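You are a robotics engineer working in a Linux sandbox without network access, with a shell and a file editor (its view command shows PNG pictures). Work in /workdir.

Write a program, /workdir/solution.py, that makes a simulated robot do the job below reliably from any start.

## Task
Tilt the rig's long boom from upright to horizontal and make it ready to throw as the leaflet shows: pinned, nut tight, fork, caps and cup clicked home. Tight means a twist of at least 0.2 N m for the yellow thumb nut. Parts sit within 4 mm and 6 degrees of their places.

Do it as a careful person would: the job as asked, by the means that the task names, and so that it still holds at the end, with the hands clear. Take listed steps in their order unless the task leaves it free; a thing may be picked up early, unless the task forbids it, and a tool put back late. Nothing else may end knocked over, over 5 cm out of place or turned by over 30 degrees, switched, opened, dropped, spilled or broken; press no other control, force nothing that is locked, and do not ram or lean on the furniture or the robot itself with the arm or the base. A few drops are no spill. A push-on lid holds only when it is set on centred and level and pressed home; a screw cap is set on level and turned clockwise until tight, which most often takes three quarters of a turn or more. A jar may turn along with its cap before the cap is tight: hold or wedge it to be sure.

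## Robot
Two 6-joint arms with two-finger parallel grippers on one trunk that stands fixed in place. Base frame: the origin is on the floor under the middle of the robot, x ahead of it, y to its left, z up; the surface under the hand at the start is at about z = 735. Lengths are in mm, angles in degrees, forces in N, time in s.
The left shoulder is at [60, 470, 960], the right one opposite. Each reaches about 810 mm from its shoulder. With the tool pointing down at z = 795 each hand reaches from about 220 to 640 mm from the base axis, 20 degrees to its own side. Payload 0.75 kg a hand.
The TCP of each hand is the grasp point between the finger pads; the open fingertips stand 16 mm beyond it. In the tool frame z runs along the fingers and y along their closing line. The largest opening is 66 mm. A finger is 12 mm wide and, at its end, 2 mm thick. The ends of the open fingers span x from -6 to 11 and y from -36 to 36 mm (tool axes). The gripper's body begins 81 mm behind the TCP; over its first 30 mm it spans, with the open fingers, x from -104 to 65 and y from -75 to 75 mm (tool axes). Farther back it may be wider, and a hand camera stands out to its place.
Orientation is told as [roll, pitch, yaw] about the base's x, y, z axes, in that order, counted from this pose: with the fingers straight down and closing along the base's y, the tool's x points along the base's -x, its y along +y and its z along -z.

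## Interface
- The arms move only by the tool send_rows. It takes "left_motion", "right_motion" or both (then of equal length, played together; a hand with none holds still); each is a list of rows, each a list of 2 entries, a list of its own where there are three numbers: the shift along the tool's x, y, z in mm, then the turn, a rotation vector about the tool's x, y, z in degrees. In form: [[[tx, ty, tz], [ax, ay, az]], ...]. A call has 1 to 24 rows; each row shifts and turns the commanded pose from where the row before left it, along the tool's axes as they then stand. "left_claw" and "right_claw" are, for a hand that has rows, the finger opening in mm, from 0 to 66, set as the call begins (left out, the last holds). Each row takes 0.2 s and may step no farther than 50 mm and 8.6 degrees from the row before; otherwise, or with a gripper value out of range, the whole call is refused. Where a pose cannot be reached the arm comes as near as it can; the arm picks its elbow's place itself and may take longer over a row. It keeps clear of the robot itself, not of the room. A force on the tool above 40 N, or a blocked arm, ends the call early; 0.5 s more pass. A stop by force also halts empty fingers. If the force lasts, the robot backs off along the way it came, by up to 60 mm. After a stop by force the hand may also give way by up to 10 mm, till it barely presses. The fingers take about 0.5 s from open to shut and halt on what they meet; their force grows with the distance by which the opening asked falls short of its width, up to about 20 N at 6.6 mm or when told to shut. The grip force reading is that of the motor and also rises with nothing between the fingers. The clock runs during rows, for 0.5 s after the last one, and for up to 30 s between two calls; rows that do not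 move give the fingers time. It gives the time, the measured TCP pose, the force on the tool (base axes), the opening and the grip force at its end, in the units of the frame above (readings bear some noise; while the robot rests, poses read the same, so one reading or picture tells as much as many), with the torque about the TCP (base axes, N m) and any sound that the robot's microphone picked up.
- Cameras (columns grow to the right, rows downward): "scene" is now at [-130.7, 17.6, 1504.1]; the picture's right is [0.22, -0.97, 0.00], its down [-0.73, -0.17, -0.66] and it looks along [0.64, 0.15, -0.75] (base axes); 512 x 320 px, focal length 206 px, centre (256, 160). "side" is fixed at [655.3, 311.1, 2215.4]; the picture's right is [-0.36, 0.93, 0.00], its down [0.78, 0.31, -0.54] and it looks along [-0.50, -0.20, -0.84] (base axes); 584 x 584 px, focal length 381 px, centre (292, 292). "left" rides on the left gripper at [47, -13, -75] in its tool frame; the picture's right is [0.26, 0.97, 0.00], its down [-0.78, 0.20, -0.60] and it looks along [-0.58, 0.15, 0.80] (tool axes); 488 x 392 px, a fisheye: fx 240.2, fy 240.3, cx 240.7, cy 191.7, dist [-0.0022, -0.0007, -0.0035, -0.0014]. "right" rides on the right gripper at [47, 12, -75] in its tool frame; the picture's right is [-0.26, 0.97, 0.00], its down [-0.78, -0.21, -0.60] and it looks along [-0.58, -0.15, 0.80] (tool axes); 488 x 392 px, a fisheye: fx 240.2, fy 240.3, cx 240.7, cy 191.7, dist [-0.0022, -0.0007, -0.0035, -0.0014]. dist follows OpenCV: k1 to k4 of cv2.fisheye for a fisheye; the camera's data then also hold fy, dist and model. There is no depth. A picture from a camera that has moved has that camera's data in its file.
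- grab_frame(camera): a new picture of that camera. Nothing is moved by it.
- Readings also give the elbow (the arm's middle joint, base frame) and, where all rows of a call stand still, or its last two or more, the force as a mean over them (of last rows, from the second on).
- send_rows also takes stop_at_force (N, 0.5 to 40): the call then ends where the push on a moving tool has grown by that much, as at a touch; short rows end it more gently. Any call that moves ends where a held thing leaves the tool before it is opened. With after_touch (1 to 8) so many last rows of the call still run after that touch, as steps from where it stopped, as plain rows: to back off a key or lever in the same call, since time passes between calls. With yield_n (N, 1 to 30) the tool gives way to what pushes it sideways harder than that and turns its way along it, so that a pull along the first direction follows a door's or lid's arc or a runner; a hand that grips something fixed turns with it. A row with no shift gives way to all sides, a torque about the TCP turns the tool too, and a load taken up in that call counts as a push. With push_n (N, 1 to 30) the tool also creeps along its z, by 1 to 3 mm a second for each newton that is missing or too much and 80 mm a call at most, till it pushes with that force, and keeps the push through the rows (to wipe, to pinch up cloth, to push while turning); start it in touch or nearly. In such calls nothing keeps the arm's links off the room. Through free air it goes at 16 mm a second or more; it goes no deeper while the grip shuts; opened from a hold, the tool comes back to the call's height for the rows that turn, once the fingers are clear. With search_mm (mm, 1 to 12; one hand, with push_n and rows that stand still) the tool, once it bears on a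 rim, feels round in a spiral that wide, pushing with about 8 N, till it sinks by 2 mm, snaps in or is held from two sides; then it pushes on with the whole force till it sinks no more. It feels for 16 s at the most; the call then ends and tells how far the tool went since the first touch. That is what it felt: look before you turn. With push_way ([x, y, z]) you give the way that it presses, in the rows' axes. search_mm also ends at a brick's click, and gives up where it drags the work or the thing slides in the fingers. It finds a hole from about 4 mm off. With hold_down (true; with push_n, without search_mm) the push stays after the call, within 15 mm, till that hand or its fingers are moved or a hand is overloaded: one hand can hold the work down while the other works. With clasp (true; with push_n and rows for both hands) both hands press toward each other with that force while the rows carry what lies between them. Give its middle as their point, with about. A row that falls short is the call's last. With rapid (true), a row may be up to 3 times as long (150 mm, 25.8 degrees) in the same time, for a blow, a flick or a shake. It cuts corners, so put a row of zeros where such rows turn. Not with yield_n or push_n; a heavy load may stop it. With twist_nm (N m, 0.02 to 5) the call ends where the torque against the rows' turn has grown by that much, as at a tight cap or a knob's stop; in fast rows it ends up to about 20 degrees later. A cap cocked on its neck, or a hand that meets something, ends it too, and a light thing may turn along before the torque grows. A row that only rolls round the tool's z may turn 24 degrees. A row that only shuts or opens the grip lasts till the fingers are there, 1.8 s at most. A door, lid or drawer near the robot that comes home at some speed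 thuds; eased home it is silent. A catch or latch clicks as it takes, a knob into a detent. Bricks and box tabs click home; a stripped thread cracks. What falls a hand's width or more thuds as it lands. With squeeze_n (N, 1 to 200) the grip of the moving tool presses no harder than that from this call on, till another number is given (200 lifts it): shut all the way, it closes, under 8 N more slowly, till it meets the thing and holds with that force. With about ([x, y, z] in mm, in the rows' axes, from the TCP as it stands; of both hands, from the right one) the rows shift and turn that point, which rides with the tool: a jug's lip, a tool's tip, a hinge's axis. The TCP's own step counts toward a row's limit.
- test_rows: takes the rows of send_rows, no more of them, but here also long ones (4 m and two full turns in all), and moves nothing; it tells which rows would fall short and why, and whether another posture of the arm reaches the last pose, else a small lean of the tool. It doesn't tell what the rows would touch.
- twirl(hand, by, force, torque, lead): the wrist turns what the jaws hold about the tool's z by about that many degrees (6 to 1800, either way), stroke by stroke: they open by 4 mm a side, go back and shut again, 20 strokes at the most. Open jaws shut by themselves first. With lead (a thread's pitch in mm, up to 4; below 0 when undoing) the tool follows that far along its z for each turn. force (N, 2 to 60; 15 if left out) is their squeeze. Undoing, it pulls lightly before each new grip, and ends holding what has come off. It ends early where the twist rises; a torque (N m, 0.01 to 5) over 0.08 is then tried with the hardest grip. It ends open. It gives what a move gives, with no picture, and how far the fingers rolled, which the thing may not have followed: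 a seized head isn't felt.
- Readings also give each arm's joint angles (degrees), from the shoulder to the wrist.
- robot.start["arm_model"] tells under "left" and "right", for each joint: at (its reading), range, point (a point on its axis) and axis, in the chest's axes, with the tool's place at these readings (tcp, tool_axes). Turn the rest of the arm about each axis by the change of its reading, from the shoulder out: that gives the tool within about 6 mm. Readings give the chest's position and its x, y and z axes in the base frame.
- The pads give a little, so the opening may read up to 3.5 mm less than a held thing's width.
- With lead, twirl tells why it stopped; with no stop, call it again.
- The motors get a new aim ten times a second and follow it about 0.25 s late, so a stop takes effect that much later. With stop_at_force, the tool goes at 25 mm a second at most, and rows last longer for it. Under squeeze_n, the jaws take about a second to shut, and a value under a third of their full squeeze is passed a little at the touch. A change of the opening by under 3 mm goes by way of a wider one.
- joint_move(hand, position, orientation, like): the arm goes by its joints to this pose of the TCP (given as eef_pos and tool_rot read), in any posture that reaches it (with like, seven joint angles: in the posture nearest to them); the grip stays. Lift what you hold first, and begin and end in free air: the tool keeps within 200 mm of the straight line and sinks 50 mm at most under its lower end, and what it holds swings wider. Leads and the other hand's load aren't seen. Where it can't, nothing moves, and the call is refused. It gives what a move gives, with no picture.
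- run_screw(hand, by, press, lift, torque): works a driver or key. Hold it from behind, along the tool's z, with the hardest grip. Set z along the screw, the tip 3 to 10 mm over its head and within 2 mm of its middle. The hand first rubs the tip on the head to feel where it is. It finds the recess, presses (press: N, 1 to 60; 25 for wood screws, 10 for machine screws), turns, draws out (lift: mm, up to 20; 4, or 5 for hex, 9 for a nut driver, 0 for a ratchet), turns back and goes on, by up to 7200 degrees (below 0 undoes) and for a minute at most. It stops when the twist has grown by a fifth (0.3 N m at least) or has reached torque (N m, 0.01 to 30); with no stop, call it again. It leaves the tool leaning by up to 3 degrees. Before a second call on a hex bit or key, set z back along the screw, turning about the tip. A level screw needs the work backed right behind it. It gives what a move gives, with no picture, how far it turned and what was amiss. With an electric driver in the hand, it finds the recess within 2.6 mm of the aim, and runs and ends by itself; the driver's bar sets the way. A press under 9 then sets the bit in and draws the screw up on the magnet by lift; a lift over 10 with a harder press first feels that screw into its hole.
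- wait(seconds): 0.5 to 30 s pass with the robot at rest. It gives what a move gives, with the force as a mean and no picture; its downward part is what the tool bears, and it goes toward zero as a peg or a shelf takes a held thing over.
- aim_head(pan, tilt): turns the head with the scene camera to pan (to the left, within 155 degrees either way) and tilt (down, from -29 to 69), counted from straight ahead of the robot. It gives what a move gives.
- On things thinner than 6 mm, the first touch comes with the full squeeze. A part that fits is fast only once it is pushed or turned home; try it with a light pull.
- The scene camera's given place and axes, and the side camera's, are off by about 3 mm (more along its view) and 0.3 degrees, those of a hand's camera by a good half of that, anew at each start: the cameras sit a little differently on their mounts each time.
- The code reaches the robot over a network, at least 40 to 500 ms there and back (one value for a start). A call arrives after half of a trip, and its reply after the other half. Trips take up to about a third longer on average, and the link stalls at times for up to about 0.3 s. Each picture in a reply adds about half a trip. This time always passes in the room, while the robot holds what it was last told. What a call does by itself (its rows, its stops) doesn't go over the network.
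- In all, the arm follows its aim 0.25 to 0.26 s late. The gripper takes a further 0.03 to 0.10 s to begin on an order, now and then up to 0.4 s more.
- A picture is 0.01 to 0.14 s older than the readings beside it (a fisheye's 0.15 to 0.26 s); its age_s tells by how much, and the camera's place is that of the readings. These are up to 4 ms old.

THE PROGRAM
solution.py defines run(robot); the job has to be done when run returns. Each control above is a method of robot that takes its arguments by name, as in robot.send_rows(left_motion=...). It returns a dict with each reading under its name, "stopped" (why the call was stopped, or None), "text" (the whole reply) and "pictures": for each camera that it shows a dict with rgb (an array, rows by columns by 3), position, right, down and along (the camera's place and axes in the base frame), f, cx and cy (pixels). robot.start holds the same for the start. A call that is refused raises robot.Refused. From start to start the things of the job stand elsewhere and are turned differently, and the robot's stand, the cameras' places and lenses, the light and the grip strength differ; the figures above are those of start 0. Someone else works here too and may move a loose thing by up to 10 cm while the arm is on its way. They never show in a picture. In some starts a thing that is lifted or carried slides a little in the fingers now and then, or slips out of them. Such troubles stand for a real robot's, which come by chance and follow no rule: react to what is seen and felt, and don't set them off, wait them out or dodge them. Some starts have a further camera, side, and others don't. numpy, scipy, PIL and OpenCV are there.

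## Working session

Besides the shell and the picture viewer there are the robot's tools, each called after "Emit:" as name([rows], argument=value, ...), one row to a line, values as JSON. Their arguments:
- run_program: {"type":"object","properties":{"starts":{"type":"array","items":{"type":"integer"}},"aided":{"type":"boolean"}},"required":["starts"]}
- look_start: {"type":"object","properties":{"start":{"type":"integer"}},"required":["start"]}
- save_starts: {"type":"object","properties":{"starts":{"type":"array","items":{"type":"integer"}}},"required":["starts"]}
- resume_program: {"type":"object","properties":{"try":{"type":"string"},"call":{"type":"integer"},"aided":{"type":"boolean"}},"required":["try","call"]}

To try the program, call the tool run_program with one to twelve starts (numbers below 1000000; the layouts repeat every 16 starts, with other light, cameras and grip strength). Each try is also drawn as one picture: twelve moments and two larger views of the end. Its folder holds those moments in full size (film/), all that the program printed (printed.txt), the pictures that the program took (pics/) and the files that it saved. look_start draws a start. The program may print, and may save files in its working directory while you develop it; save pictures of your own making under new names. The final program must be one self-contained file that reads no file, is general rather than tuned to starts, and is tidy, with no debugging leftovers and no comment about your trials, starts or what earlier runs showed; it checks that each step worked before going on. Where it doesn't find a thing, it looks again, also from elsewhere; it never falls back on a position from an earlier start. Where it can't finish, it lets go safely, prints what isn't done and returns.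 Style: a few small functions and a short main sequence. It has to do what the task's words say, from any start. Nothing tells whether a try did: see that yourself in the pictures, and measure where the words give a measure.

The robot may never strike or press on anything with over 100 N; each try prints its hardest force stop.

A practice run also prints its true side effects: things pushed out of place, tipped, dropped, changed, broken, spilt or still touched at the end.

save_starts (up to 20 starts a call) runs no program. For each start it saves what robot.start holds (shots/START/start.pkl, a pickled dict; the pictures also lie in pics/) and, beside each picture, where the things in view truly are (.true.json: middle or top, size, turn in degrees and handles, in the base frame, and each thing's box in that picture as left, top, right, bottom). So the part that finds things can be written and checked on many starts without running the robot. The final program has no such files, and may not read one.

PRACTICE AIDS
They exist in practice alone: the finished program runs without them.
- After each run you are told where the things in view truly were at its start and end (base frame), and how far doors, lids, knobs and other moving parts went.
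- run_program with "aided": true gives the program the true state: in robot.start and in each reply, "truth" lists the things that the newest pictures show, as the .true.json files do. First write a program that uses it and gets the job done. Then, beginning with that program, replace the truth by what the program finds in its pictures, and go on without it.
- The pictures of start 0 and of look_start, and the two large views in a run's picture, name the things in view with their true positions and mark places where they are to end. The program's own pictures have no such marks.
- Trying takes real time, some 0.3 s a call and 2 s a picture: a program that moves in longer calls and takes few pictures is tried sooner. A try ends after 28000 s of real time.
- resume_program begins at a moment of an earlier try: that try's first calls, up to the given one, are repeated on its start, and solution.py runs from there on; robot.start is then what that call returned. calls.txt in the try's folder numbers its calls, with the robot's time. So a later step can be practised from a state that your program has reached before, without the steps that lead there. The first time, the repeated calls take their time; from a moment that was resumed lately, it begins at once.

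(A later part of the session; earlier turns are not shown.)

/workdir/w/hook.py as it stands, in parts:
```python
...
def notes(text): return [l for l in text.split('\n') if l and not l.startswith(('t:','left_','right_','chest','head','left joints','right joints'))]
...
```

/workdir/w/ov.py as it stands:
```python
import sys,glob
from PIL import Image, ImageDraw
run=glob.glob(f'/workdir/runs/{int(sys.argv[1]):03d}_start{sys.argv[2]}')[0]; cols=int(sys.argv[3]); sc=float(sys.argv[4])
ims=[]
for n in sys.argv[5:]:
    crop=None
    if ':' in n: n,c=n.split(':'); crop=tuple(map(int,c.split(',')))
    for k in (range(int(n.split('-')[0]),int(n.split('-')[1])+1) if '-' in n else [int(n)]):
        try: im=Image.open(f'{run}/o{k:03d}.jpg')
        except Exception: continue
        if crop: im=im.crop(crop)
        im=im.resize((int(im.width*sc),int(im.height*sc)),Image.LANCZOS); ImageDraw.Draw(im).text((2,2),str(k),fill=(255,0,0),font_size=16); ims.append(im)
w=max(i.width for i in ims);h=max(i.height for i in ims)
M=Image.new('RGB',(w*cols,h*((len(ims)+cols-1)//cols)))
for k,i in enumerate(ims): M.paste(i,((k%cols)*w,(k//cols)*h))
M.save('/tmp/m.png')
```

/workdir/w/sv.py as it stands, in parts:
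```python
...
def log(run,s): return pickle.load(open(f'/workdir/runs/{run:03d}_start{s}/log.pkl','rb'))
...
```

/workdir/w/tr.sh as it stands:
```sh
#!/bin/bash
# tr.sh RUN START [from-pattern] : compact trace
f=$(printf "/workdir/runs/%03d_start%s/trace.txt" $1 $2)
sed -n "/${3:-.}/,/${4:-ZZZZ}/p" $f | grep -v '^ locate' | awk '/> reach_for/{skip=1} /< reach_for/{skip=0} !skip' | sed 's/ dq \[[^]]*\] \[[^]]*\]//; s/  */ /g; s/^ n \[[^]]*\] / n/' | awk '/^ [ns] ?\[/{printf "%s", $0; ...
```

Emit:
run_program(starts=[0,2])

```text
start 0: the program ran to its end; ended at 513 s after 308 calls; force stops 0; side effects: none; picture: runs/017_start0/film.png
truly, at the start (base frame, mm): trigger pin middle [543.0, -321.0, 744.0], turned -45.0 degrees; boom extension middle [346.0, -175.0, 744.0], turned 34.0 degrees; throwing ball middle [413.0, -18.0, 761.0], turned -84.0 degrees; counterweight disc middle [484.0, -135.0, 741.0], turned 76.0 degrees; counterweight disc middle [477.0, 223.0, 741.0], turned 48.0 degrees; counterweight disc middle [336.0, 130.0, 741.0], turned -116.0 degrees; fork post middle [541.0, -173.0, 790.0], turned 99.0 degrees; locking cap middle [406.0, 251.0, 742.0], turned -78.0 degrees; locking cap middle [383.0, 203.0, 742.0], turned -135.0 degrees; ball cup middle [317.0, -13.0, 747.0], turned -176.0 degrees; yellow thumb nut middle [434.0, 134.0, 742.0], turned 129.0 degrees; rig boom middle [509.0, 49.0, 875.0], turned to 55.0 degrees (shut -8.0, open 58.0); boom leaflet middle [747.0, 61.0, 868.0], turned -94.0 degrees
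truly, at the end (base frame, mm): trigger pin middle [501.0, -25.0, 845.0], turned -88.0 degrees; boom extension middle [346.0, -177.0, 744.0], turned 35.0 degrees; throwing ball middle [413.0, -18.0, 761.0], turned -84.0 degrees; counterweight disc middle [318.0, -90.0, 741.0], turned 24.0 degrees; counterweight disc middle [477.0, 223.0, 741.0], turned 48.0 degrees; counterweight disc middle [336.0, 130.0, 741.0], turned -116.0 degrees; fork post middle [509.0, -25.0, 801.0], turned 92.0 degrees; locking cap middle [406.0, 251.0, 742.0], turned -78.0 degrees; locking cap middle [383.0, 203.0, 742.0], turned -135.0 degrees; ball cup middle [317.0, -13.0, 747.0], turned -176.0 degrees; yellow thumb nut middle [434.0, 134.0, 742.0], turned 129.0 degrees; rig boom middle [509.0, 27.0, 837.0], turned to -0.1 degrees (shut -8.0, open 58.0); headlamp middle [382.0, 579.0, 750.0], turned -80.0 degrees; drive motor middle [451.0, 511.0, 752.0], turned -84.0 degrees; receiver block middle [378.0, 645.0, 746.0], turned -86.0 degrees; red plug middle [455.0, -528.0, 742.0], turned -90.0 degrees
truly, parts that move: rig boom turns from -8 (shut) to 58 (open) degrees: 55 at the start, -0.2 to 55.1 on the way, -0.1 at the end
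Beginning again: the extension has moved.
Beginning again: the right arm stopped: stopped in row 8 (right hand): the held thing left the tool; the commanded pose is now the measured one.
Beginning again: the extension is out of reach.
Beginning again: the extension is out of reach.
Beginning again: the extension is out of reach.
Beginning again: the extension has moved.

start 2: the program ran to its end; ended at 848 s after 547 calls; force stops 1, the hardest at 40 N; side effects: none; picture: runs/017_start2/film.png
truly, at the start (base frame, mm): trigger pin middle [395.0, -105.0, 744.0], turned 163.0 degrees; boom extension middle [410.0, -382.0, 744.0], turned -52.0 degrees; throwing ball middle [353.0, -181.0, 761.0], turned 94.0 degrees; counterweight disc middle [459.0, 294.0, 741.0], turned -3.0 degrees; counterweight disc middle [603.0, 317.0, 741.0], turned -108.0 degrees; counterweight disc middle [465.0, 173.0, 741.0], turned -71.0 degrees; fork post middle [518.0, -79.0, 790.0], turned -67.0 degrees; locking cap middle [570.0, -252.0, 742.0], turned 46.0 degrees; ball cup middle [485.0, 59.0, 747.0], turned -137.0 degrees; yellow thumb nut middle [356.0, 102.0, 742.0], turned 49.0 degrees; rig boom middle [559.0, 99.0, 875.0], turned to 55.0 degrees (shut -8.0, open 58.0)
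truly, at the end (base frame, mm): trigger pin middle [551.0, 25.0, 845.0], turned -89.0 degrees; boom extension middle [559.0, -92.0, 848.0], turned -90.0 degrees; throwing ball middle [353.0, -181.0, 761.0], turned 94.0 degrees; counterweight disc middle [459.0, 294.0, 741.0], turned -3.0 degrees; counterweight disc middle [603.0, 317.0, 741.0], turned -108.0 degrees; counterweight disc middle [465.0, 173.0, 741.0], turned -71.0 degrees; fork post middle [559.0, 25.0, 801.0], turned -89.0 degrees; locking cap middle [559.0, -23.0, 861.0], turned -78.0 degrees; locking cap middle [559.0, -59.0, 859.0], turned -47.0 degrees; ball cup middle [556.0, -162.0, 747.0], turned -43.0 degrees; yellow thumb nut middle [356.0, 102.0, 742.0], turned 49.0 degrees; rig boom middle [559.0, 77.0, 837.0], turned to -0.1 degrees (shut -8.0, open 58.0); headlamp middle [432.0, 629.0, 750.0], turned -80.0 degrees; red plug middle [505.0, -478.0, 742.0], turned -90.0 degrees; drive motor middle [501.0, 561.0, 752.0], turned -84.0 degrees; receiver block middle [428.0, 695.0, 746.0], turned -86.0 degrees
truly, parts that move: rig boom turns from -8 (shut) to 58 (open) degrees: 55 at the start, -0.3 to 55 on the way, -0.1 at the end
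Beginning again: the pin has moved.
Beginning again: the right arm stopped: stopped in row 3 (right hand): the force on the tool passed its limit at 40 N (the readings are from after the stop); the commanded pose is now the measured one.
Beginning again: the cup is not between the fingers.
Beginning again: the cup is not between the fingers.
Beginning again: the cup is not between the fingers.
Beginning again: the cup is not between the fingers.
Beginning again: the cup is not between the fingers.
```

```bash
cd /workdir; sed -n '/##### extension/,$p' runs/017_start0/trace.txt | grep -v '^    n\|glide\|^> \|^< '| sed 's/ dq \[[^]]*\] \[[^]]*\]//; s/  */ /g' | cut -c1-170 | head -50; echo; W=260 w/tr.sh 17 2 '##### extension' | head -130
```

```text
##### extension
pick extension right [ 0. -41. 18. -127. 127. 0.] [43. 41. 89. 2. 51. 14.]
 mv [ -76. -112.7 -98. ] miss [2.9 1.4 1. ] F [7.4, 6.7, -3.9] o 38.1
 locate 105 [ 0.2 0. -0.3 -0.1 0. 0. ] tilt 0.04
look right 31 3.5s [43. 35. 89. 2. 56. 14.] ext* 0.65:1 dis* 0.81:172
!!! Beginning again: the extension has moved.
pick extension right [ 0. -27. 16. -110. -110. -30.] [43. 45. 90. 8. 76. 11.]
 mv [-62.5 -43. -7.9] miss [-2.7 -0.2 -0.4] F [-2.7, -2.6, 2.9] o 38.1
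 locate 0 [0. 0. 0. 0. 0. 0.] tilt 0.04
look right 32 2.6s [42. 43. 81. 7. 86. 11.] ext* 1.00:1 dis 0.81:172
 mv [-14.5 -8.3 -24.3] miss [-2.9 -2.1 -3.2] F [2.5, 1.4, 2.1] o 38.1
 locate 0 [0. 0. 0. 0. 0. 0.] tilt 0.04
look right 33 2.7s [43. 43. 86. 7. 81. 11.] ext* 1.00:1 dis 0.81:172
 mv [ -8.7 -6.1 -15.2] miss [-1.7 -1.5 -1.5] F [2.5, 1.8, 2.9] o 38.1
!!! Beginning again: the right arm stopped: stopped in row 8 (right hand): the held thing left the tool; the commanded pose is now the measured one.
 mv [18.7 12.7 38.9] miss [-1.3 -4.4 -6.2] F [0.9, 0.3, -4.5] o 12.0
 mv [ 21.7 125.3 30.8] miss [ 1.2 -4.7 -9. ] F [-6.0, -8.6, 0.5] o 66.2
 locate 370 [-0.1 -0.1 0.4 -0.1 0. -0.1] tilt -0.01
look right 34 5.8s [53. 41. 65. 4. 80. 26.] ext* 0.39:4 cap 0.69:0 cap 0.80:1 cup* 0.67:1 dis 0.32:0 dis 0.67:0 dis* 0.81:172 nut 0.76:1 bal* 0.58:1
relay extension inf 1s
!!! Beginning again: the extension is out of reach.
relay extension inf 1s
!!! Beginning again: the extension is out of reach.
relay extension inf 1s
!!! Beginning again: the extension is out of reach.
relay extension 22.3 1s
pick extension right [ -0. -41. -6. 0. 0. -90.] [ 46. 29. 115. 1. 34. -165.]
 mv [ -30. -138.8 -57.9] miss [ 0. -0.8 2. ] F [5.8, 6.0, -4.0] o 38.1
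 locate 0 [0. 0. 0. 0. 0. 0.] tilt -0.01
look right 35 2.9s [ 46. 21. 115. 1. 42. -165.] ext* 0.75:1 dis* 0.81:172
!!! Beginning again: the extension has moved.

##### extension
pick extension right [ 0. -54. 16. -110. -110. -30.] [ 2. 36. 108. 31. 58. 38.]
< reach_for None 26s
 mv [-0. 0. 30.] miss [-0.3 -0.1 -2.9] F [9.8, 0.2, -4.8] o 17.2
 mv [160.6 292.4 111. ] miss [ 2.5 -0.2 0.4] F [-14.7, -9.1, -0.7] o 17.2
look right 7.9s [ 30. 54. 39. 30. 72. 117.] 
 feel 23 [-2.1 -0.4 2. -0.9 -0.3 -1.5] 66.9 [-2.2 -0.4 2.2 -0.9 -0.4 -1.6] 67.8
 mv [ 2. -0.3 4.3] miss [ 2.3 -4. -0.4] F [-17.5, -8.9, -1.7] o 17.2
 mv [ 2.2 -4. -12.4] miss [ 1.7 -0.8 -1.3] F [17.8, 10.6, 0.0] o 17.2
look right 4.1s [ 29. 56. 38. 31. 73. 119.] 
 feel 24 [-2.1 -0.4 1.9 -0.7 -0. -1.4] 67.2 [-2.3 -0.4 2. -0.8 -0.1 -1.5] 68.4
 glide 19.9 [ 1.9 -0.3 -30.7] rot [-0.2 -0.5 -0.1]
 n[ 0.8 -0.5 -30.9] n[ 0.8 -0.5 -31.1]
 glide -> False
< enter 31.109590899249664 3s
 mv [ 0. -0. 3.3] miss [-0.6 0.2 -1.4] F [-0.6, -0.6, -5.9] o 17.2
look right 4.4s [ 29. 55. 38. 30. 73. 119.] 
 feel 25 [-2. -0.3 1.7 -1. 0.2 -1.5] 65.1 [-2.1 -0.4 1.8 -1.2 0.1 -1.6] 65.8
 mv [-0.1 -0.1 2.8] miss [-0.8 0.3 -1.2] F [-15.1, -8.9, -1.7] o 17.2
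 mv [ -0.8 0.3 -13.3] miss [ 1.7 -0.6 1.8] F [5.9, 2.7, 3.3] o 17.2
look right 4.5s [ 29. 57. 37. 30. 74. 119.] 
 feel 26 [-2.1 -0.4 1.7 -0.9 0.2 -1.5] 67.2 [-2.3 -0.4 1.9 -1. 0.1 -1.6] 67.8
 glide 19.9 [ 1.9 -0.2 -25.7] rot [-0.5 0.2 -0.3]
 n[ -0.5 0.8 -24.6] n[ -1.1 -0.1 -24.9] n[ -0.9 -1.3 -23.3]
 glide -> False
< enter 23.294763709854024 5s
 mv [-0. -0. 11.1] miss [ 0.3 -0.3 -0.9] F [-1.4, -0.1, -5.5] o 17.2
look right 3.3s [ 30. 57. 33. 29. 76. 120.] 
 feel 27 [-2.1 -0.3 1.7 -0.5 0.4 -1.2] 66.4 [-2.3 -0.3 1.7 -0.5 0.7 -1.1] 67.4
 mv [-0.8 -2. 3.9] miss [ 0.5 0.2 -3.4] F [19.6, 10.5, 0.2] o 17.2
 mv [ 0.5 0.2 -15.5] miss [ 0.8 -1. -1.6] F [1.7, 1.9, 2.7] o 17.2
look right 6.2s [ 30. 56. 38. 30. 72. 119.] 
 feel 28 [-2.2 -0.4 1.9 -0.5 0. -1.3] 67.8 [-2.3 -0.4 2. -0.6 0. -1.3] 68.2
 glide 19.9 [ 2.6 -0.9 -28.6] rot [-0. 0.2 0.1]
 n[ 0.5 1.2 -25.1] n[ 1. 0.8 -21.3] n[ -2.1 -1.3 -26.2] n[ -2.1 -1.2 -23.5] n[ -1.4 -0.7 -23.7] n[ -0.9 -0.5 -22.6] n[ -0.7 -0.3 -22.4] n[ 1.5 -0.1 -13.1] n[ 1.6 -0.4 -12.9]
 glide -> True
 glide 1.5 [ 0. 0. -12.9] rot [-1.1 0.9 -0.6]
 n[-0.2 0.1 -7.7] n[-0.3 0.2 -5.3] n[-0.2 0.1 -5. ] n[-0.4 -0. -4.8] n[-0.3 -0.2 -4.7] n[-0.3 -0.2 -4.4]
 glide -> False
< enter 4.357173012995484 24s
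 mv [-0. -0. 30.] miss [ 1.6 -0.3 1.4] F [-2.3, -1.4, -4.4] o 17.2
look right 4.5s [ 30. 57. 34. 29. 75. 120.] 
 feel 29 [-2.1 -0.4 1.8 -0.4 0.2 -1.2] 68.0 [-2.2 -0.4 1.9 -0.5 0.2 -1.3] 68.1
 mv [ 0.7 -1.6 5.3] miss [ 0.1 -0.7 -2. ] F [9.2, 5.1, -2.8] o 17.2
 mv [ 0.1 -0.6 -14. ] miss [-0.1 -0.4 1.4] F [3.9, 2.1, 3.0] o 17.2
look right 3.4s [ 30. 56. 39. 30. 72. 118.] 
 feel 30 [-2. -0.4 1.7 -1.3 0.3 -1.8] 69.4 [-2.2 -0.4 1.8 -1.4 0.2 -1.8] 69.5
 glide 19.9 [ -0.7 -1.4 -26.5] rot [ 1. -0.1 0.8]
 n[ 0.4 0. -21. ] n[ 0.4 0.6 -19.2] n[ -0.1 0.2 -19. ] n[ -0.4 -0.1 -18.7] n[ -0.6 -0.2 -18.7] n[ -0.9 -0.3 -18.6] n[ -0.5 -0.8 -18.2] n[ -1. -1.4 -13.8] n[ -0.7 -1.4 -13.7] n[ -0.7 -1.3 -13.8] n[ -0.6 -1.3 -13.9] n[ -0.5 -1.3 -14.3] n[ -0.4 -1.3 -14.8]
 glide -> True
 glide 1.5 [ 0. 0. -14.8] rot [0.3 0. 0. ]
 n[ 0.1 -0. -13.9] n[ -0. -0. -14.]
 glide -> False
< enter 13.990272145002717 23s
 mv [-0. -0. 20.4] miss [-0.1 0.2 0.8] F [-2.7, -1.4, -5.2] o 17.2
look right 3.2s [ 29. 56. 37. 30. 74. 119.] 
 feel 31 [-2. -0.3 1.7 -0.7 0.3 -1.2] 66.4 [-2.2 -0.4 1.9 -0.7 0.3 -1.3] 67.5
 mv [-0.3 -0.1 6. ] miss [-0.9 -0.3 -2.1] F [-2.8, -2.8, -5.5] o 17.2
 mv [ -0.9 -0.2 -14.1] miss [ 0.4 -0.7 0.6] F [3.7, 1.1, 3.4] o 17.2
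look right 5.8s [ 30. 56. 38. 30. 73. 119.] 
 feel 32 [-2.1 -0.3 1.8 -0.8 0.2 -1.4] 68.5 [-2.2 -0.4 2. -0.9 0.1 -1.5] 68.8
 glide 19.9 [ 0.4 0.7 -26. ] rot [-0.1 0.4 -0.1]
 n[ 0.8 0.2 -21.6] n[ 0.7 0.4 -19.8] n[ -0.2 -0.1 -19.1] n[ -0.1 -0. -18.6] n[ -0.5 0.8 -14.8] n[ -0.6 0.9 -14.3] n[ -0.6 0.7 -13.8] n[ -0.6 0.7 -13.6] n[ -0.6 0.7 -13.6] n[ -0.6 0.6 -13.7] n[ -0.7 0.6 -13.6] n[ -0.5 0.6 -12.9]
 glide -> True
 glide 1.5 [ 0. 0. -12.9] rot [-0. 0.4 -0.4]
 n[ 0.1 -0.2 -10.2] n[-0.3 -0.4 -7.8] n[-0.3 -0.5 -5.5] n[-0. -0.3 -2.7] n[-0.1 -0.4 -1.6]
 glide -> True
< enter 1.5930090373182932 23s
< press None 0s
 mv [ 0.4 -22.4 39. ] miss [ 0.7 -0.3 0.3] F [8.9, 5.4, -1.9] o 29.0
look right 33 2.6s [ 28. 51. 45. 30. 71. 116.] 
 refit extension [ 0.1 1.4 2.3 3.7 -0.3 -0.3] 1.09 0.97 99
 refit extension [ 0.1 1.4 -6.2 4.1 -0.3 -0.3] 1.08 0.98 99
 refit extension [ 0.6 1.3 -11.2 5.4 0.2 -0.4] 1.01 1.00 91
== checkpoint p2 call 270
##### cap
pick cap right [ 9. 0. 16. -0. -150. -0.] [ 59. 60. 56. -31. 57. -92.]
< reach_for None 24s
 mv [ 0. 0. 30.] miss [-1.3 -1.7 -1.2] F [6.4, 10.4, -5.4] o 13.8
 mv [113.9 -32.3 111.6] miss [-1. 0.8 1.1] F [-17.2, -12.4, -1.6] o 13.8
look right 2.5s [ 35. 56. 37. 23. 65. 138.] 
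 feel 36 [ 0.4 -0.2 0.4 0.2 0.6 0.1] 7.2 [ 0.4 -0.1 0.4 0.1 1.1 0.1] 7.8
 mv [-0.7 -0.2 2.6] miss [-0.6 1.8 -2.4] F [14.5, 10.4, 0.4] o 13.8
 mv [ -0.5 1.9 -14.5] miss [-0.2 -0.5 2. ] F [-10.4, -8.3, 0.5] o 13.8
look right 2.4s [ 35. 56. 37. 23. 64. 137.] 
 feel 37 [ 0.4 -0.1 0.4 0.2 1.1 0.1] 6.9 [ 0.5 -0.1 0.4 -0. 2.1 -0. ] 7.7
 glide 9.8 [ -0.3 -0.6 -16.7] rot [ 0. -0.2 0.5]
 n[ 0.6 -0.7 -13.8] n[ -0. -0.6 -13.7] n[ -0.8 -1. -12.9] n[ -0.8 -1.1 -12.4] n[ -1.1 -1.2 -11.7]
 glide -> False
< enter 11.707029528944275 5s
 mv [ 0. -0.1 12.6] miss [-0.7 0.9 -1.2] F [5.2, 3.0, -4.3] o 13.8
look right 2.6s [ 35. 56. 37. 23. 64. 138.] 
 feel 38 [ 0.4 -0.2 0.5 0.3 0.8 0.2] 7.0 [ 0.4 -0.1 0.5 0.1 1.8 0.1] 7.5
 mv [-1.6 -1. 4. ] miss [-0.6 -1.2 -7.2] F [17.6, 13.2, 0.2] o 13.8
 mv [ -0.4 -0.9 -19.2] miss [ 0.3 -1. -1.2] F [-2.7, -1.1, 1.5] o 13.8
look right 2.5s [ 35. 55. 39. 23. 63. 137.] 
 feel 39 [ 0.4 -0.1 0.5 0.2 1.7 0.1] 7.6 [ 0.4 -0.1 0.6 0.2 2.7 0.1] 7.4
 glide 9.8 [ -0.2 -0.8 -19.4] rot [ 0.3 -1.1 0.1]
 n[ -0.4 -0.5 -17.6] n[ 0.4 0.3 -15.2] n[ -0.4 0. -11.9] n[ 0.1 0.2 -10.5] n[ 0.3 0.1 -9. ] n[ 0.2 0.1 -8.8] n[ 0.1 -0.1 -8.7] n[-0. -0.2 -7.3] n[-0.1 -0.1 -6.4] n[-0. -0.1 -6. ] n[ 0. -0.2 -4.2]
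 glide -> True
 glide 1.5 [ 0. 0. -4.2] rot [ 0.1 -0.9 0. ]
 n[-0.1 -0. -2.3] n[-0.9 -0.6 -2.2] n[-0.9 -0.7 -2.1] n[-0.9 -0.8 -2.1] n[-1. -0.8 -2.1] n[-1. -1. -2.1] n[-1.1 -1.1 -2.1]
 glide -> False
< enter 2.079873315904636 22s
 s [-1. -0.8 -1.6] [-0.3, -1.6, 11.1] heard: snap
< press None 1s
 mv [ -6. -22. 38.8] miss [-0.8 -0.9 1.9] F [15.9, 9.6, -1.0] o 25.6
look right 40 2.4s [ 33. 49. 48. 25. 61. 134.] 
 refit cap [ 0.2 0.4 -0. 0. 0. 0. ] 0.82 1.00 9
 refit cap [ 0.3 0.1 -2.1 0.9 0. 0. ] 0.78 1.00 8
 refit cap [ 0.3 -0.2 -4.3 1.5 0.1 0. ] 0.74 1.00 7
== checkpoint p3 call 328
##### cap
pick cap right [ 9. 0. 16. -0. -150. -0.] [12. 48. 81. 42. 43. 93.]
< reach_for None 13s
 mv [ 0. 0. 30.] miss [-0.6 -0.2 0.6] F [11.5, 2.1, -5.3] o 14.1
 mv [-13.7 192. 111.1] miss [1.4 0.6 3.2] F [-13.6, -8.8, -0.2] o 14.1
look right 4.1s [ 32. 49. 51. 26. 59. 131.] 
 feel 43 [0.1 0. 1.6 0.6 1.9 0.3] 8.0 [-0.2 -0.1 2.3 0.1 2.3 0.1] 8.9
 mv [ 0.7 -0.7 6.2] miss [0. 0.3 1.2] F [-13.6, -9.1, -0.6] o 14.1
 mv [ 0.1 0.5 -10.8] miss [0.7 0.4 0.2] F [2.6, 1.5, 3.2] o 14.1
look right 4.6s [ 32. 49. 51. 24. 60. 133.] 
 feel 44 [ 0.2 -0.1 1.5 0.6 2. 0.4] 8.2 [-0.1 -0.1 2.2 0.2 3.1 0.1] 7.7
 glide 9.8 [ 1.2 1. -16.7] rot [-0.1 0.2 -0.3]
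 n[ 1.5 1. -11.5] n[ 1.1 0.2 -10.7] n[ 0.5 -0.3 -9.4] n[ 0.4 -0.2 -8.1] n[ 0.5 -0.1 -6.4] n[ 0.4 -0.1 -4.6]
 glide -> True
 glide 1.5 [ 0. 0.1 -4.6] rot [-0.3 0.3 -0.4]
 n[-0.7 -0.5 -3.9] n[-0.8 -0.7 -3.7] n[-0.9 -0.7 -3.6] n[-1. -0.8 -3.5] n[-1.1 -0.8 -3.4] n[-1.3 -0.9 -3.2]
 glide -> False
< enter 3.217707024119862 14s
```

```bash
cd /workdir; cat w/jd.py; sed -n '/checkpoint p3/,$p' runs/017_start2/trace.txt | sed -n '/< enter/,$p' | grep -v '^    n\|glide\|^ locate\|^> [lrg]\|^< [lrg]'| sed 's/ dq \[[^]]*\] \[[^]]*\]//; s/  */ /g' | cut -c1-200 | head -70
```

```text
from sv import *
def joint_data(run,st):
    "per send_rows call: side, command angles before/after, readings before/after, reply, rows"
    L=log(run,st); R=Replay(L); arms={x:Arm(R,x) for x in ('left','right')}; C={x:arms[x].reported(R.start) for x in arms}; out=[]
    for i,(n,k,r) in enumerate(L[1:],1):
        if n=='grab_frame':
            for x,arm in arms.items():
                if x in r['pictures']:
                    arm.a=solve(arm.shoulder,View(r['pictures'][x]).pose@inv(arm.mount))
                    if out and out[-1]['side']==x: out[-1]['late']=arm.a
            continue
        for x,arm in arms.items():
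            before=arm.a; arm.read(r)
            if n=='send_rows' and x+'_motion' in k:
                cs=[solve(arm.shoulder,C[x])]
                for row in k[x+'_motion']: C[x]=C[x]@twist(np.r_[row[0],row[1]]); cs.append(solve(arm.shoulder,C[x]))
                if r['stopped'] or 'out of reach' in r['text']: C[x]=arm.reported(r); continue
                out.append(dict(i=i,side=x,cs=np.array(cs),a0=before,a=arm.a,r=r,k=k,sh=arm.shoulder))
    return out
def torque(d):
    T,P,A=chain(d['sh'],d['a']); F=np.array(d['r'][d['side']+'_wrist_force']); M=np.array(d['r'][d['side']+'_wrist_torque'])
    return -(np.cross(A,T[:3,3]-P)/1000@F+A@M)
def plot(panels,w=1400,h=150,out='/tmp/m.png'):
    "panels: list of lists of (y or (x,y),colour)"
    im=np.full((h*len(panels),w,3),255,np.uint8)
    for k,P in enumerate(panels):
        P=[((np.arange(len(y)),y) if not isinstance(y,tuple) else y,c) for y,c in P]
        lo,hi=min(np.nanmin(y) for (x,y),c in P),max(np.nanmax(y) for (x,y),c in P); x0,x1=min(min(x) for (x,y),c in P),max(max(x) for (x,y),c in P)
        for (x,y),c in P:
            pts=np.c_[50+(np.array(x)-x0)/(x1-x0)*(w-60),k*h+h-6-(np.array(y)-lo)/(hi-lo+1e-9)*(h-12)].round().astype(np.int32)
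            cv2.polylines(im,[pts],False,c,1,cv2.LINE_AA)
        for v,yy in ((hi,14),(lo,h-4)): cv2.putText(im,'%.2f'%v,(0,k*h+yy),0,.4,(0,0,0))
        im[k*h]=128
    cv2.imwrite(out,im)
< enter 3.217707024119862 14s
> press
 s [-0.9 -0.4 -1.9] [0.3, -1.7, 14.8] heard: snap
< press None 2s
 mv [ -6. -21.2 39.3] miss [ 2.3 -1.5 -0.3] F [11.4, 7.6, -1.1] o 26.3
look right 45 2.7s [ 31. 44. 56. 25. 60. 131.] 
 refit cap [ 0.2 0.7 -0.1 -0.1 0.1 -0. ] 0.93 1.00 9
 refit cap [ 0.3 0.3 -1.9 0.6 0.1 -0. ] 0.89 1.00 9
 refit cap [ 0.3 -0. -3.6 1.5 0.1 0. ] 0.83 1.00 8
== checkpoint p4 call 369
##### cup
pick cup right [ 7. 0. 15. -0. -135. -0.] [ 59. 66. 51. -48. 40. -99.]
 mv [-104.2 136.1 -121. ] miss [1.4 0.5 2.3] F [-1.3, -1.6, 3.2] o 65.9
look right 46 2.8s [ 62. 56. 65. -52. 40. -93.] cup* 1.00:0
 mv [ 20.4 6.7 -17.8] miss [-0. -2.4 -3.7] F [-7.2, -12.3, 3.2] o 65.9
look right 47 5.5s [ 61. 62. 55. -50. 42. -95.] cup* 1.00:0
 mv [ 9.2 0.2 -13.4] miss [ 0.2 -1.6 -0.9] F [-7.9, -13.0, 4.4] o 65.9
 mv [ 0. 0. 30.] miss [-0.1 1. -0.9] F [7.3, 12.3, -5.8] o 45.0
 mv [ 79.6 -225.6 106.4] miss [-0.6 2.2 -0.2] F [-11.3, -4.4, 1.0] o 45.0
look right 4.0s [16. 42. 70. 53. 63. 87.] 
 feel 48 [ 0.1 -0.2 0.5 0.7 2.4 0.8] 41.0 [ 0. -0.1 0.2 0.4 1.2 0.4] 42.8
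 refit extension [ 0.1 1.6 2. -0.8 -0.2 0. ] 1.05 0.46 32
 mv [-1. 3.9 6.5] miss [-2.6 1.3 0.3] F [-2.0, 0.0, -4.9] o 45.0
 mv [ -2.4 1.3 -11.7] miss [-1.2 0.6 -0.7] F [3.9, 0.5, 2.7] o 45.0
look right 3.8s [18. 42. 69. 49. 61. 89.] 
 feel 49 [ 0. -0.1 0.1 0.5 1.2 0.5] 42.2 [ 0. -0.1 0.1 0.5 1.4 0.6] 42.3
 refit extension [ 0.2 -0.5 0.5 -0.1 -0.2 0.1] 1.01 0.49 35
> enter
< enter 1.3429365447577182 25s
> press
 s [-0.8 2.8 1.5] [-3.7, 0.0, 2.7]
 s [-1.2 4.9 3.4] [-6.4, -0.5, 5.6]
 s [-0.9 7.1 5.9] [3.6, 2.3, 7.0]
 s [-0.9 11.9 10.2] [-2.8, -0.1, 8.3]
 s [ 0.8 20.6 22.9] [-3.9, -3.0, 3.4]
 s [ 1.3 25.1 28. ] [-2.2, -0.8, 4.3]
 s [ 2.4 28.8 33.6] [3.8, -0.2, 4.2]
< press None 20s
 mv [ 0.6 -25. 37.4] miss [1. 1.7 3.4] F [8.2, 2.2, -3.2] o 56.6
look right 50 2.5s [15. 41. 70. 38. 65. 89.] 
 refit cup [ 2. 1.1 -0.1 1.3 1.1 0. ] 0.00 0.82 -0
 refit cup [ 1. -0.6 1.8 -0.8 0.4 -0. ] 0.00 0.78 -0
 refit cup [0.7 0.1 1.5 1.3 0.8 0. ] 0.00 0.75 -0
> tamp
 mv [ 0.9 59. 45.7] miss [-1.9 0.4 -0.1] F [4.5, 2.1, 4.0] o 0.1
look right 51 2.4s [ 26. 48. 45. 16. 80. -62.] 
 mv [ -1.8 0.4 -10.8] miss [-0.2 1. 0.3] F [17.5, 8.7, 0.8] o 0.1
 mv [ -0.2 0.9 -12.7] miss [-0.3 -1.1 -3. ] F [0.3, 0.4, 2.5] o 0.1
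> press
 s [0.8 1.6 6.2] [-2.2, -2.4, 2.1]
 s [0.2 4.3 9.8] [-3.2, -1.6, 2.1]
 s [ 2. 5.5 13. ] [-9.6, -3.6, 0.6]
 s [ 1.7 9. 17.1] [-2.6, -1.0, 2.8]
 s [ 1. 11.3 19.4] [2.6, 0.9, 3.3]
 s [ 1.8 12.9 21.9] [-7.4, -3.8, 2.1]
 s [ 1.9 13.5 22.7] [5.4, 3.7, 7.0]
 s [ 1.7 13.6 23.7] [6.7, 5.3, 8.0]
 s [ 2.1 14. 24.5] [4.9, 5.4, 8.9]
 s [ 2.8 15.2 25.9] [-5.5, -0.4, 8.4]
 s [ 4.2 23.3 41.1] [-0.9, 0.0, 1.0]
 s [ 6.8 27.2 47.7] [-3.0, -1.5, 1.8]
< press None 27s
 mv [ 6.2 25.1 82.8] miss [ 0.5 -0.7 -2. ] F [1.4, 0.1, -3.6] o 0.1
< tamp None 50s
> tamp
< tamp None 0s
> tamp
 mv [ -3.4 133.8 -0.1] miss [ 1.6 -0.6 -2.4] F [-0.6, -0.4, 2.3] o 0.1
look right 52 4.0s [43. 49. 46. -5. 56. 19.] 
 mv [ 2.4 -0.8 -12.2] miss [-1.4 0.6 -0.4] F [1.5, 1.5, 2.6] o 0.1
```

```bash
cd /workdir/w; python ov.py 17 0 3 0.55 31-35
```

```text
(no output)
```

View /tmp/m.png

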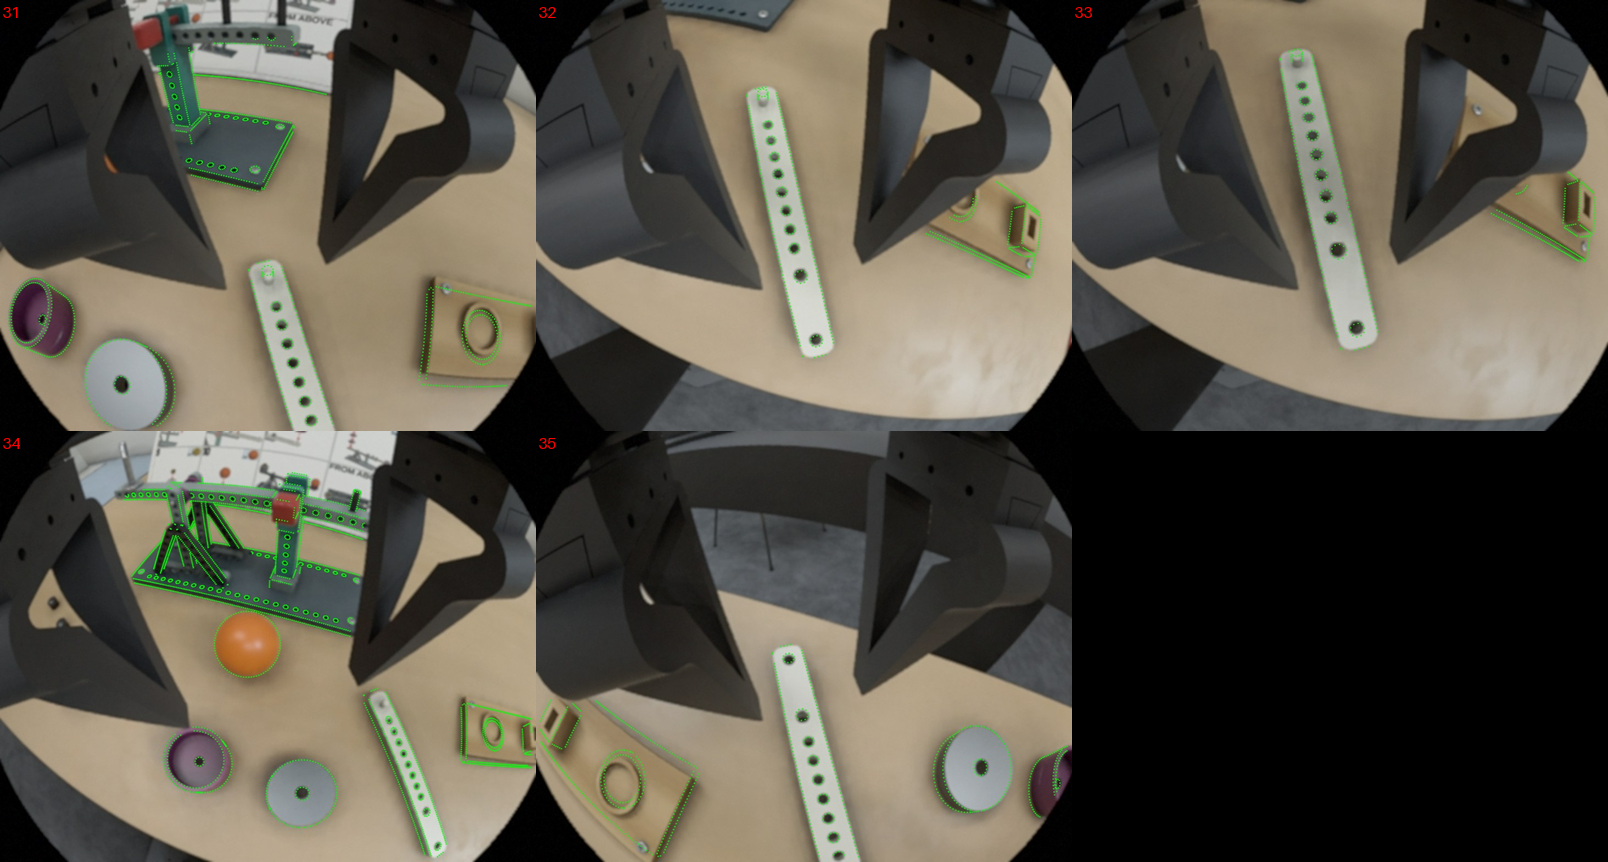

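```bash
cd /workdir/w; python ov.py 17 2 3 0.55 45 48-53; cat > /tmp/b.py <<'E'
from sv import *
from hook import notes
for s in (0,2):
    L=log(17,s); print('--',s)
    for i,(n,k,r) in enumerate(L):
        t=notes(r.get('text','')) if n!='grab_frame' else [l for l in r['text'].split('\n') if 'heard' in l]
        if t and i: print(i,n,r.get('t'),str(t)[:120])
L=log(17,0)
j=[i for i,(n,k,r) in enumerate(L) if 'left the tool' in r.get('text','')][0]
for n,k,r in L[j-5:j+3]: print(n,r['t'],r['right_eef_pos'],r['right_opening'],r['right_grasp_force'],k.get('right_claw'),len(k.get('right_motion',[])))
E
python - < /tmp/b.py
```

```text
-- 0
93 send_rows 208.4 ['heard: snap']
296 send_rows 482.6 ['stopped in row 8 (right hand): the held thing left the tool; the commanded pose is now the measured one']
-- 2
64 send_rows 140.5 ['heard: snap']
323 send_rows 506.2 ['heard: snap']
364 send_rows 562.3 ['heard: snap']
407 send_rows 642.1 ['heard: pop, pop']
455 send_rows 711.5 ['heard: snap']
466 send_rows 725.3 ['stops so far: 1, the hardest at 40 N', 'stopped in row 3 (right hand): the force on the tool passed its limit at 40 N 
467 send_rows 733.7 ['stops so far: 1, the hardest at 40 N']
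468 send_rows 735.3 ['stops so far: 1, the hardest at 40 N']
469 joint_move 736.1 ['stops so far: 1, the hardest at 40 N']
470 wait 737.2 ['stops so far: 1, the hardest at 40 N']
472 send_rows 739.8 ['stops so far: 1, the hardest at 40 N']
473 wait 740.9 ['stops so far: 1, the hardest at 40 N']
475 send_rows 742.9 ['stops so far: 1, the hardest at 40 N']
476 send_rows 744.0 ['stops so far: 1, the hardest at 40 N']
477 send_rows 745.0 ['stops so far: 1, the hardest at 40 N']
478 send_rows 746.2 ['stops so far: 1, the hardest at 40 N']
479 send_rows 747.2 ['stops so far: 1, the hardest at 40 N']
480 send_rows 748.3 ['stops so far: 1, the hardest at 40 N']
481 send_rows 750.3 ['heard: pop', 'stops so far: 1, the hardest at 40 N']
482 send_rows 751.3 ['stops so far: 1, the hardest at 40 N']
483 send_rows 753.1 ['stops so far: 1, the hardest at 40 N']
484 send_rows 756.0 ['stops so far: 1, the hardest at 40 N']
485 send_rows 759.8 ['stops so far: 1, the hardest at 40 N']
486 wait 760.9 ['stops so far: 1, the hardest at 40 N']
488 send_rows 763.2 ['stops so far: 1, the hardest at 40 N']
489 wait 764.4 ['stops so far: 1, the hardest at 40 N']
491 send_rows 766.5 ['stops so far: 1, the hardest at 40 N']
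492 send_rows 767.5 ['stops so far: 1, the hardest at 40 N']
493 send_rows 768.5 ['stops so far: 1, the hardest at 40 N']
494 send_rows 769.5 ['stops so far: 1, the hardest at 40 N']
495 send_rows 770.6 ['stops so far: 1, the hardest at 40 N']
496 send_rows 772.6 ['stops so far: 1, the hardest at 40 N']
497 send_rows 773.6 ['stops so far: 1, the hardest at 40 N']
498 send_rows 775.5 ['stops so far: 1, the hardest at 40 N']
499 send_rows 778.3 ['stops so far: 1, the hardest at 40 N']
500 send_rows 781.6 ['stops so far: 1, the hardest at 40 N']
501 wait 782.7 ['stops so far: 1, the hardest at 40 N']
503 send_rows 785.0 ['stops so far: 1, the hardest at 40 N']
504 wait 786.1 ['stops so far: 1, the hardest at 40 N']
506 send_rows 788.2 ['stops so far: 1, the hardest at 40 N']
507 send_rows 789.2 ['stops so far: 1, the hardest at 40 N']
508 send_rows 790.2 ['stops so far: 1, the hardest at 40 N']
509 send_rows 791.3 ['stops so far: 1, the hardest at 40 N']
510 send_rows 793.3 ['stops so far: 1, the hardest at 40 N']
511 send_rows 794.3 ['stops so far: 1, the hardest at 40 N']
512 send_rows 796.1 ['stops so far: 1, the hardest at 40 N']
513 send_rows 799.0 ['stops so far: 1, the hardest at 40 N']
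514 send_rows 802.3 ['stops so far: 1, the hardest at 40 N']
515 wait 803.4 ['stops so far: 1, the hardest at 40 N']
517 send_rows 805.7 ['stops so far: 1, the hardest at 40 N']
518 wait 806.8 ['stops so far: 1, the hardest at 40 N']
519 wait 807.9 ['stops so far: 1, the hardest at 40 N']
520 wait 809.0 ['stops so far: 1, the hardest at 40 N']
521 wait 810.2 ['stops so far: 1, the hardest at 40 N']
522 wait 811.3 ['stops so far: 1, the hardest at 40 N']
524 send_rows 813.5 ['stops so far: 1, the hardest at 40 N']
525 send_rows 814.6 ['stops so far: 1, the hardest at 40 N']
526 send_rows 815.6 ['stops so far: 1, the hardest at 40 N']
527 send_rows 816.6 ['stops so far: 1, the hardest at 40 N']
528 send_rows 817.6 ['stops so far: 1, the hardest at 40 N']
529 send_rows 819.7 ['stops so far: 1, the hardest at 40 N']
530 send_rows 820.7 ['stops so far: 1, the hardest at 40 N']
531 send_rows 822.5 ['stops so far: 1, the hardest at 40 N']
532 send_rows 825.4 ['stops so far: 1, the hardest at 40 N']
533 send_rows 829.9 ['stops so far: 1, the hardest at 40 N']
534 wait 831.0 ['stops so far: 1, the hardest at 40 N']
536 send_rows 833.3 ['stops so far: 1, the hardest at 40 N']
537 wait 834.5 ['stops so far: 1, the hardest at 40 N']
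539 send_rows 836.5 ['stops so far: 1, the hardest at 40 N']
540 send_rows 837.6 ['stops so far: 1, the hardest at 40 N']
541 send_rows 838.6 ['stops so far: 1, the hardest at 40 N']
542 send_rows 839.6 ['stops so far: 1, the hardest at 40 N']
543 send_rows 840.6 ['stops so far: 1, the hardest at 40 N']
544 send_rows 842.7 ['stops so far: 1, the hardest at 40 N']
545 send_rows 843.7 ['stops so far: 1, the hardest at 40 N']
546 send_rows 845.5 ['stops so far: 1, the hardest at 40 N']
547 send_rows 848.4 ['stops so far: 1, the hardest at 40 N']
send_rows 475.3 [311.4, -198.7, 754.2] 38.1 0.1 None 2
send_rows 476.3 [311.7, -198.3, 753.2] 38.1 0.0 None 2
send_rows 477.3 [311.9, -198.3, 753.0] 38.1 0.0 None 2
send_rows 478.4 [310.6, -199.9, 753.0] 37.9 0.1 None 2
send_rows 480.2 [309.7, -200.5, 753.1] 17.3 19.6 0.0 5
send_rows 482.6 [309.1, -200.9, 782.0] 0.0 16.4 None 8
send_rows 483.6 [309.3, -200.7, 782.0] 0.0 15.8 None 2
send_rows 485.2 [309.6, -200.3, 782.4] 12.0 0.1 12.0 4
```

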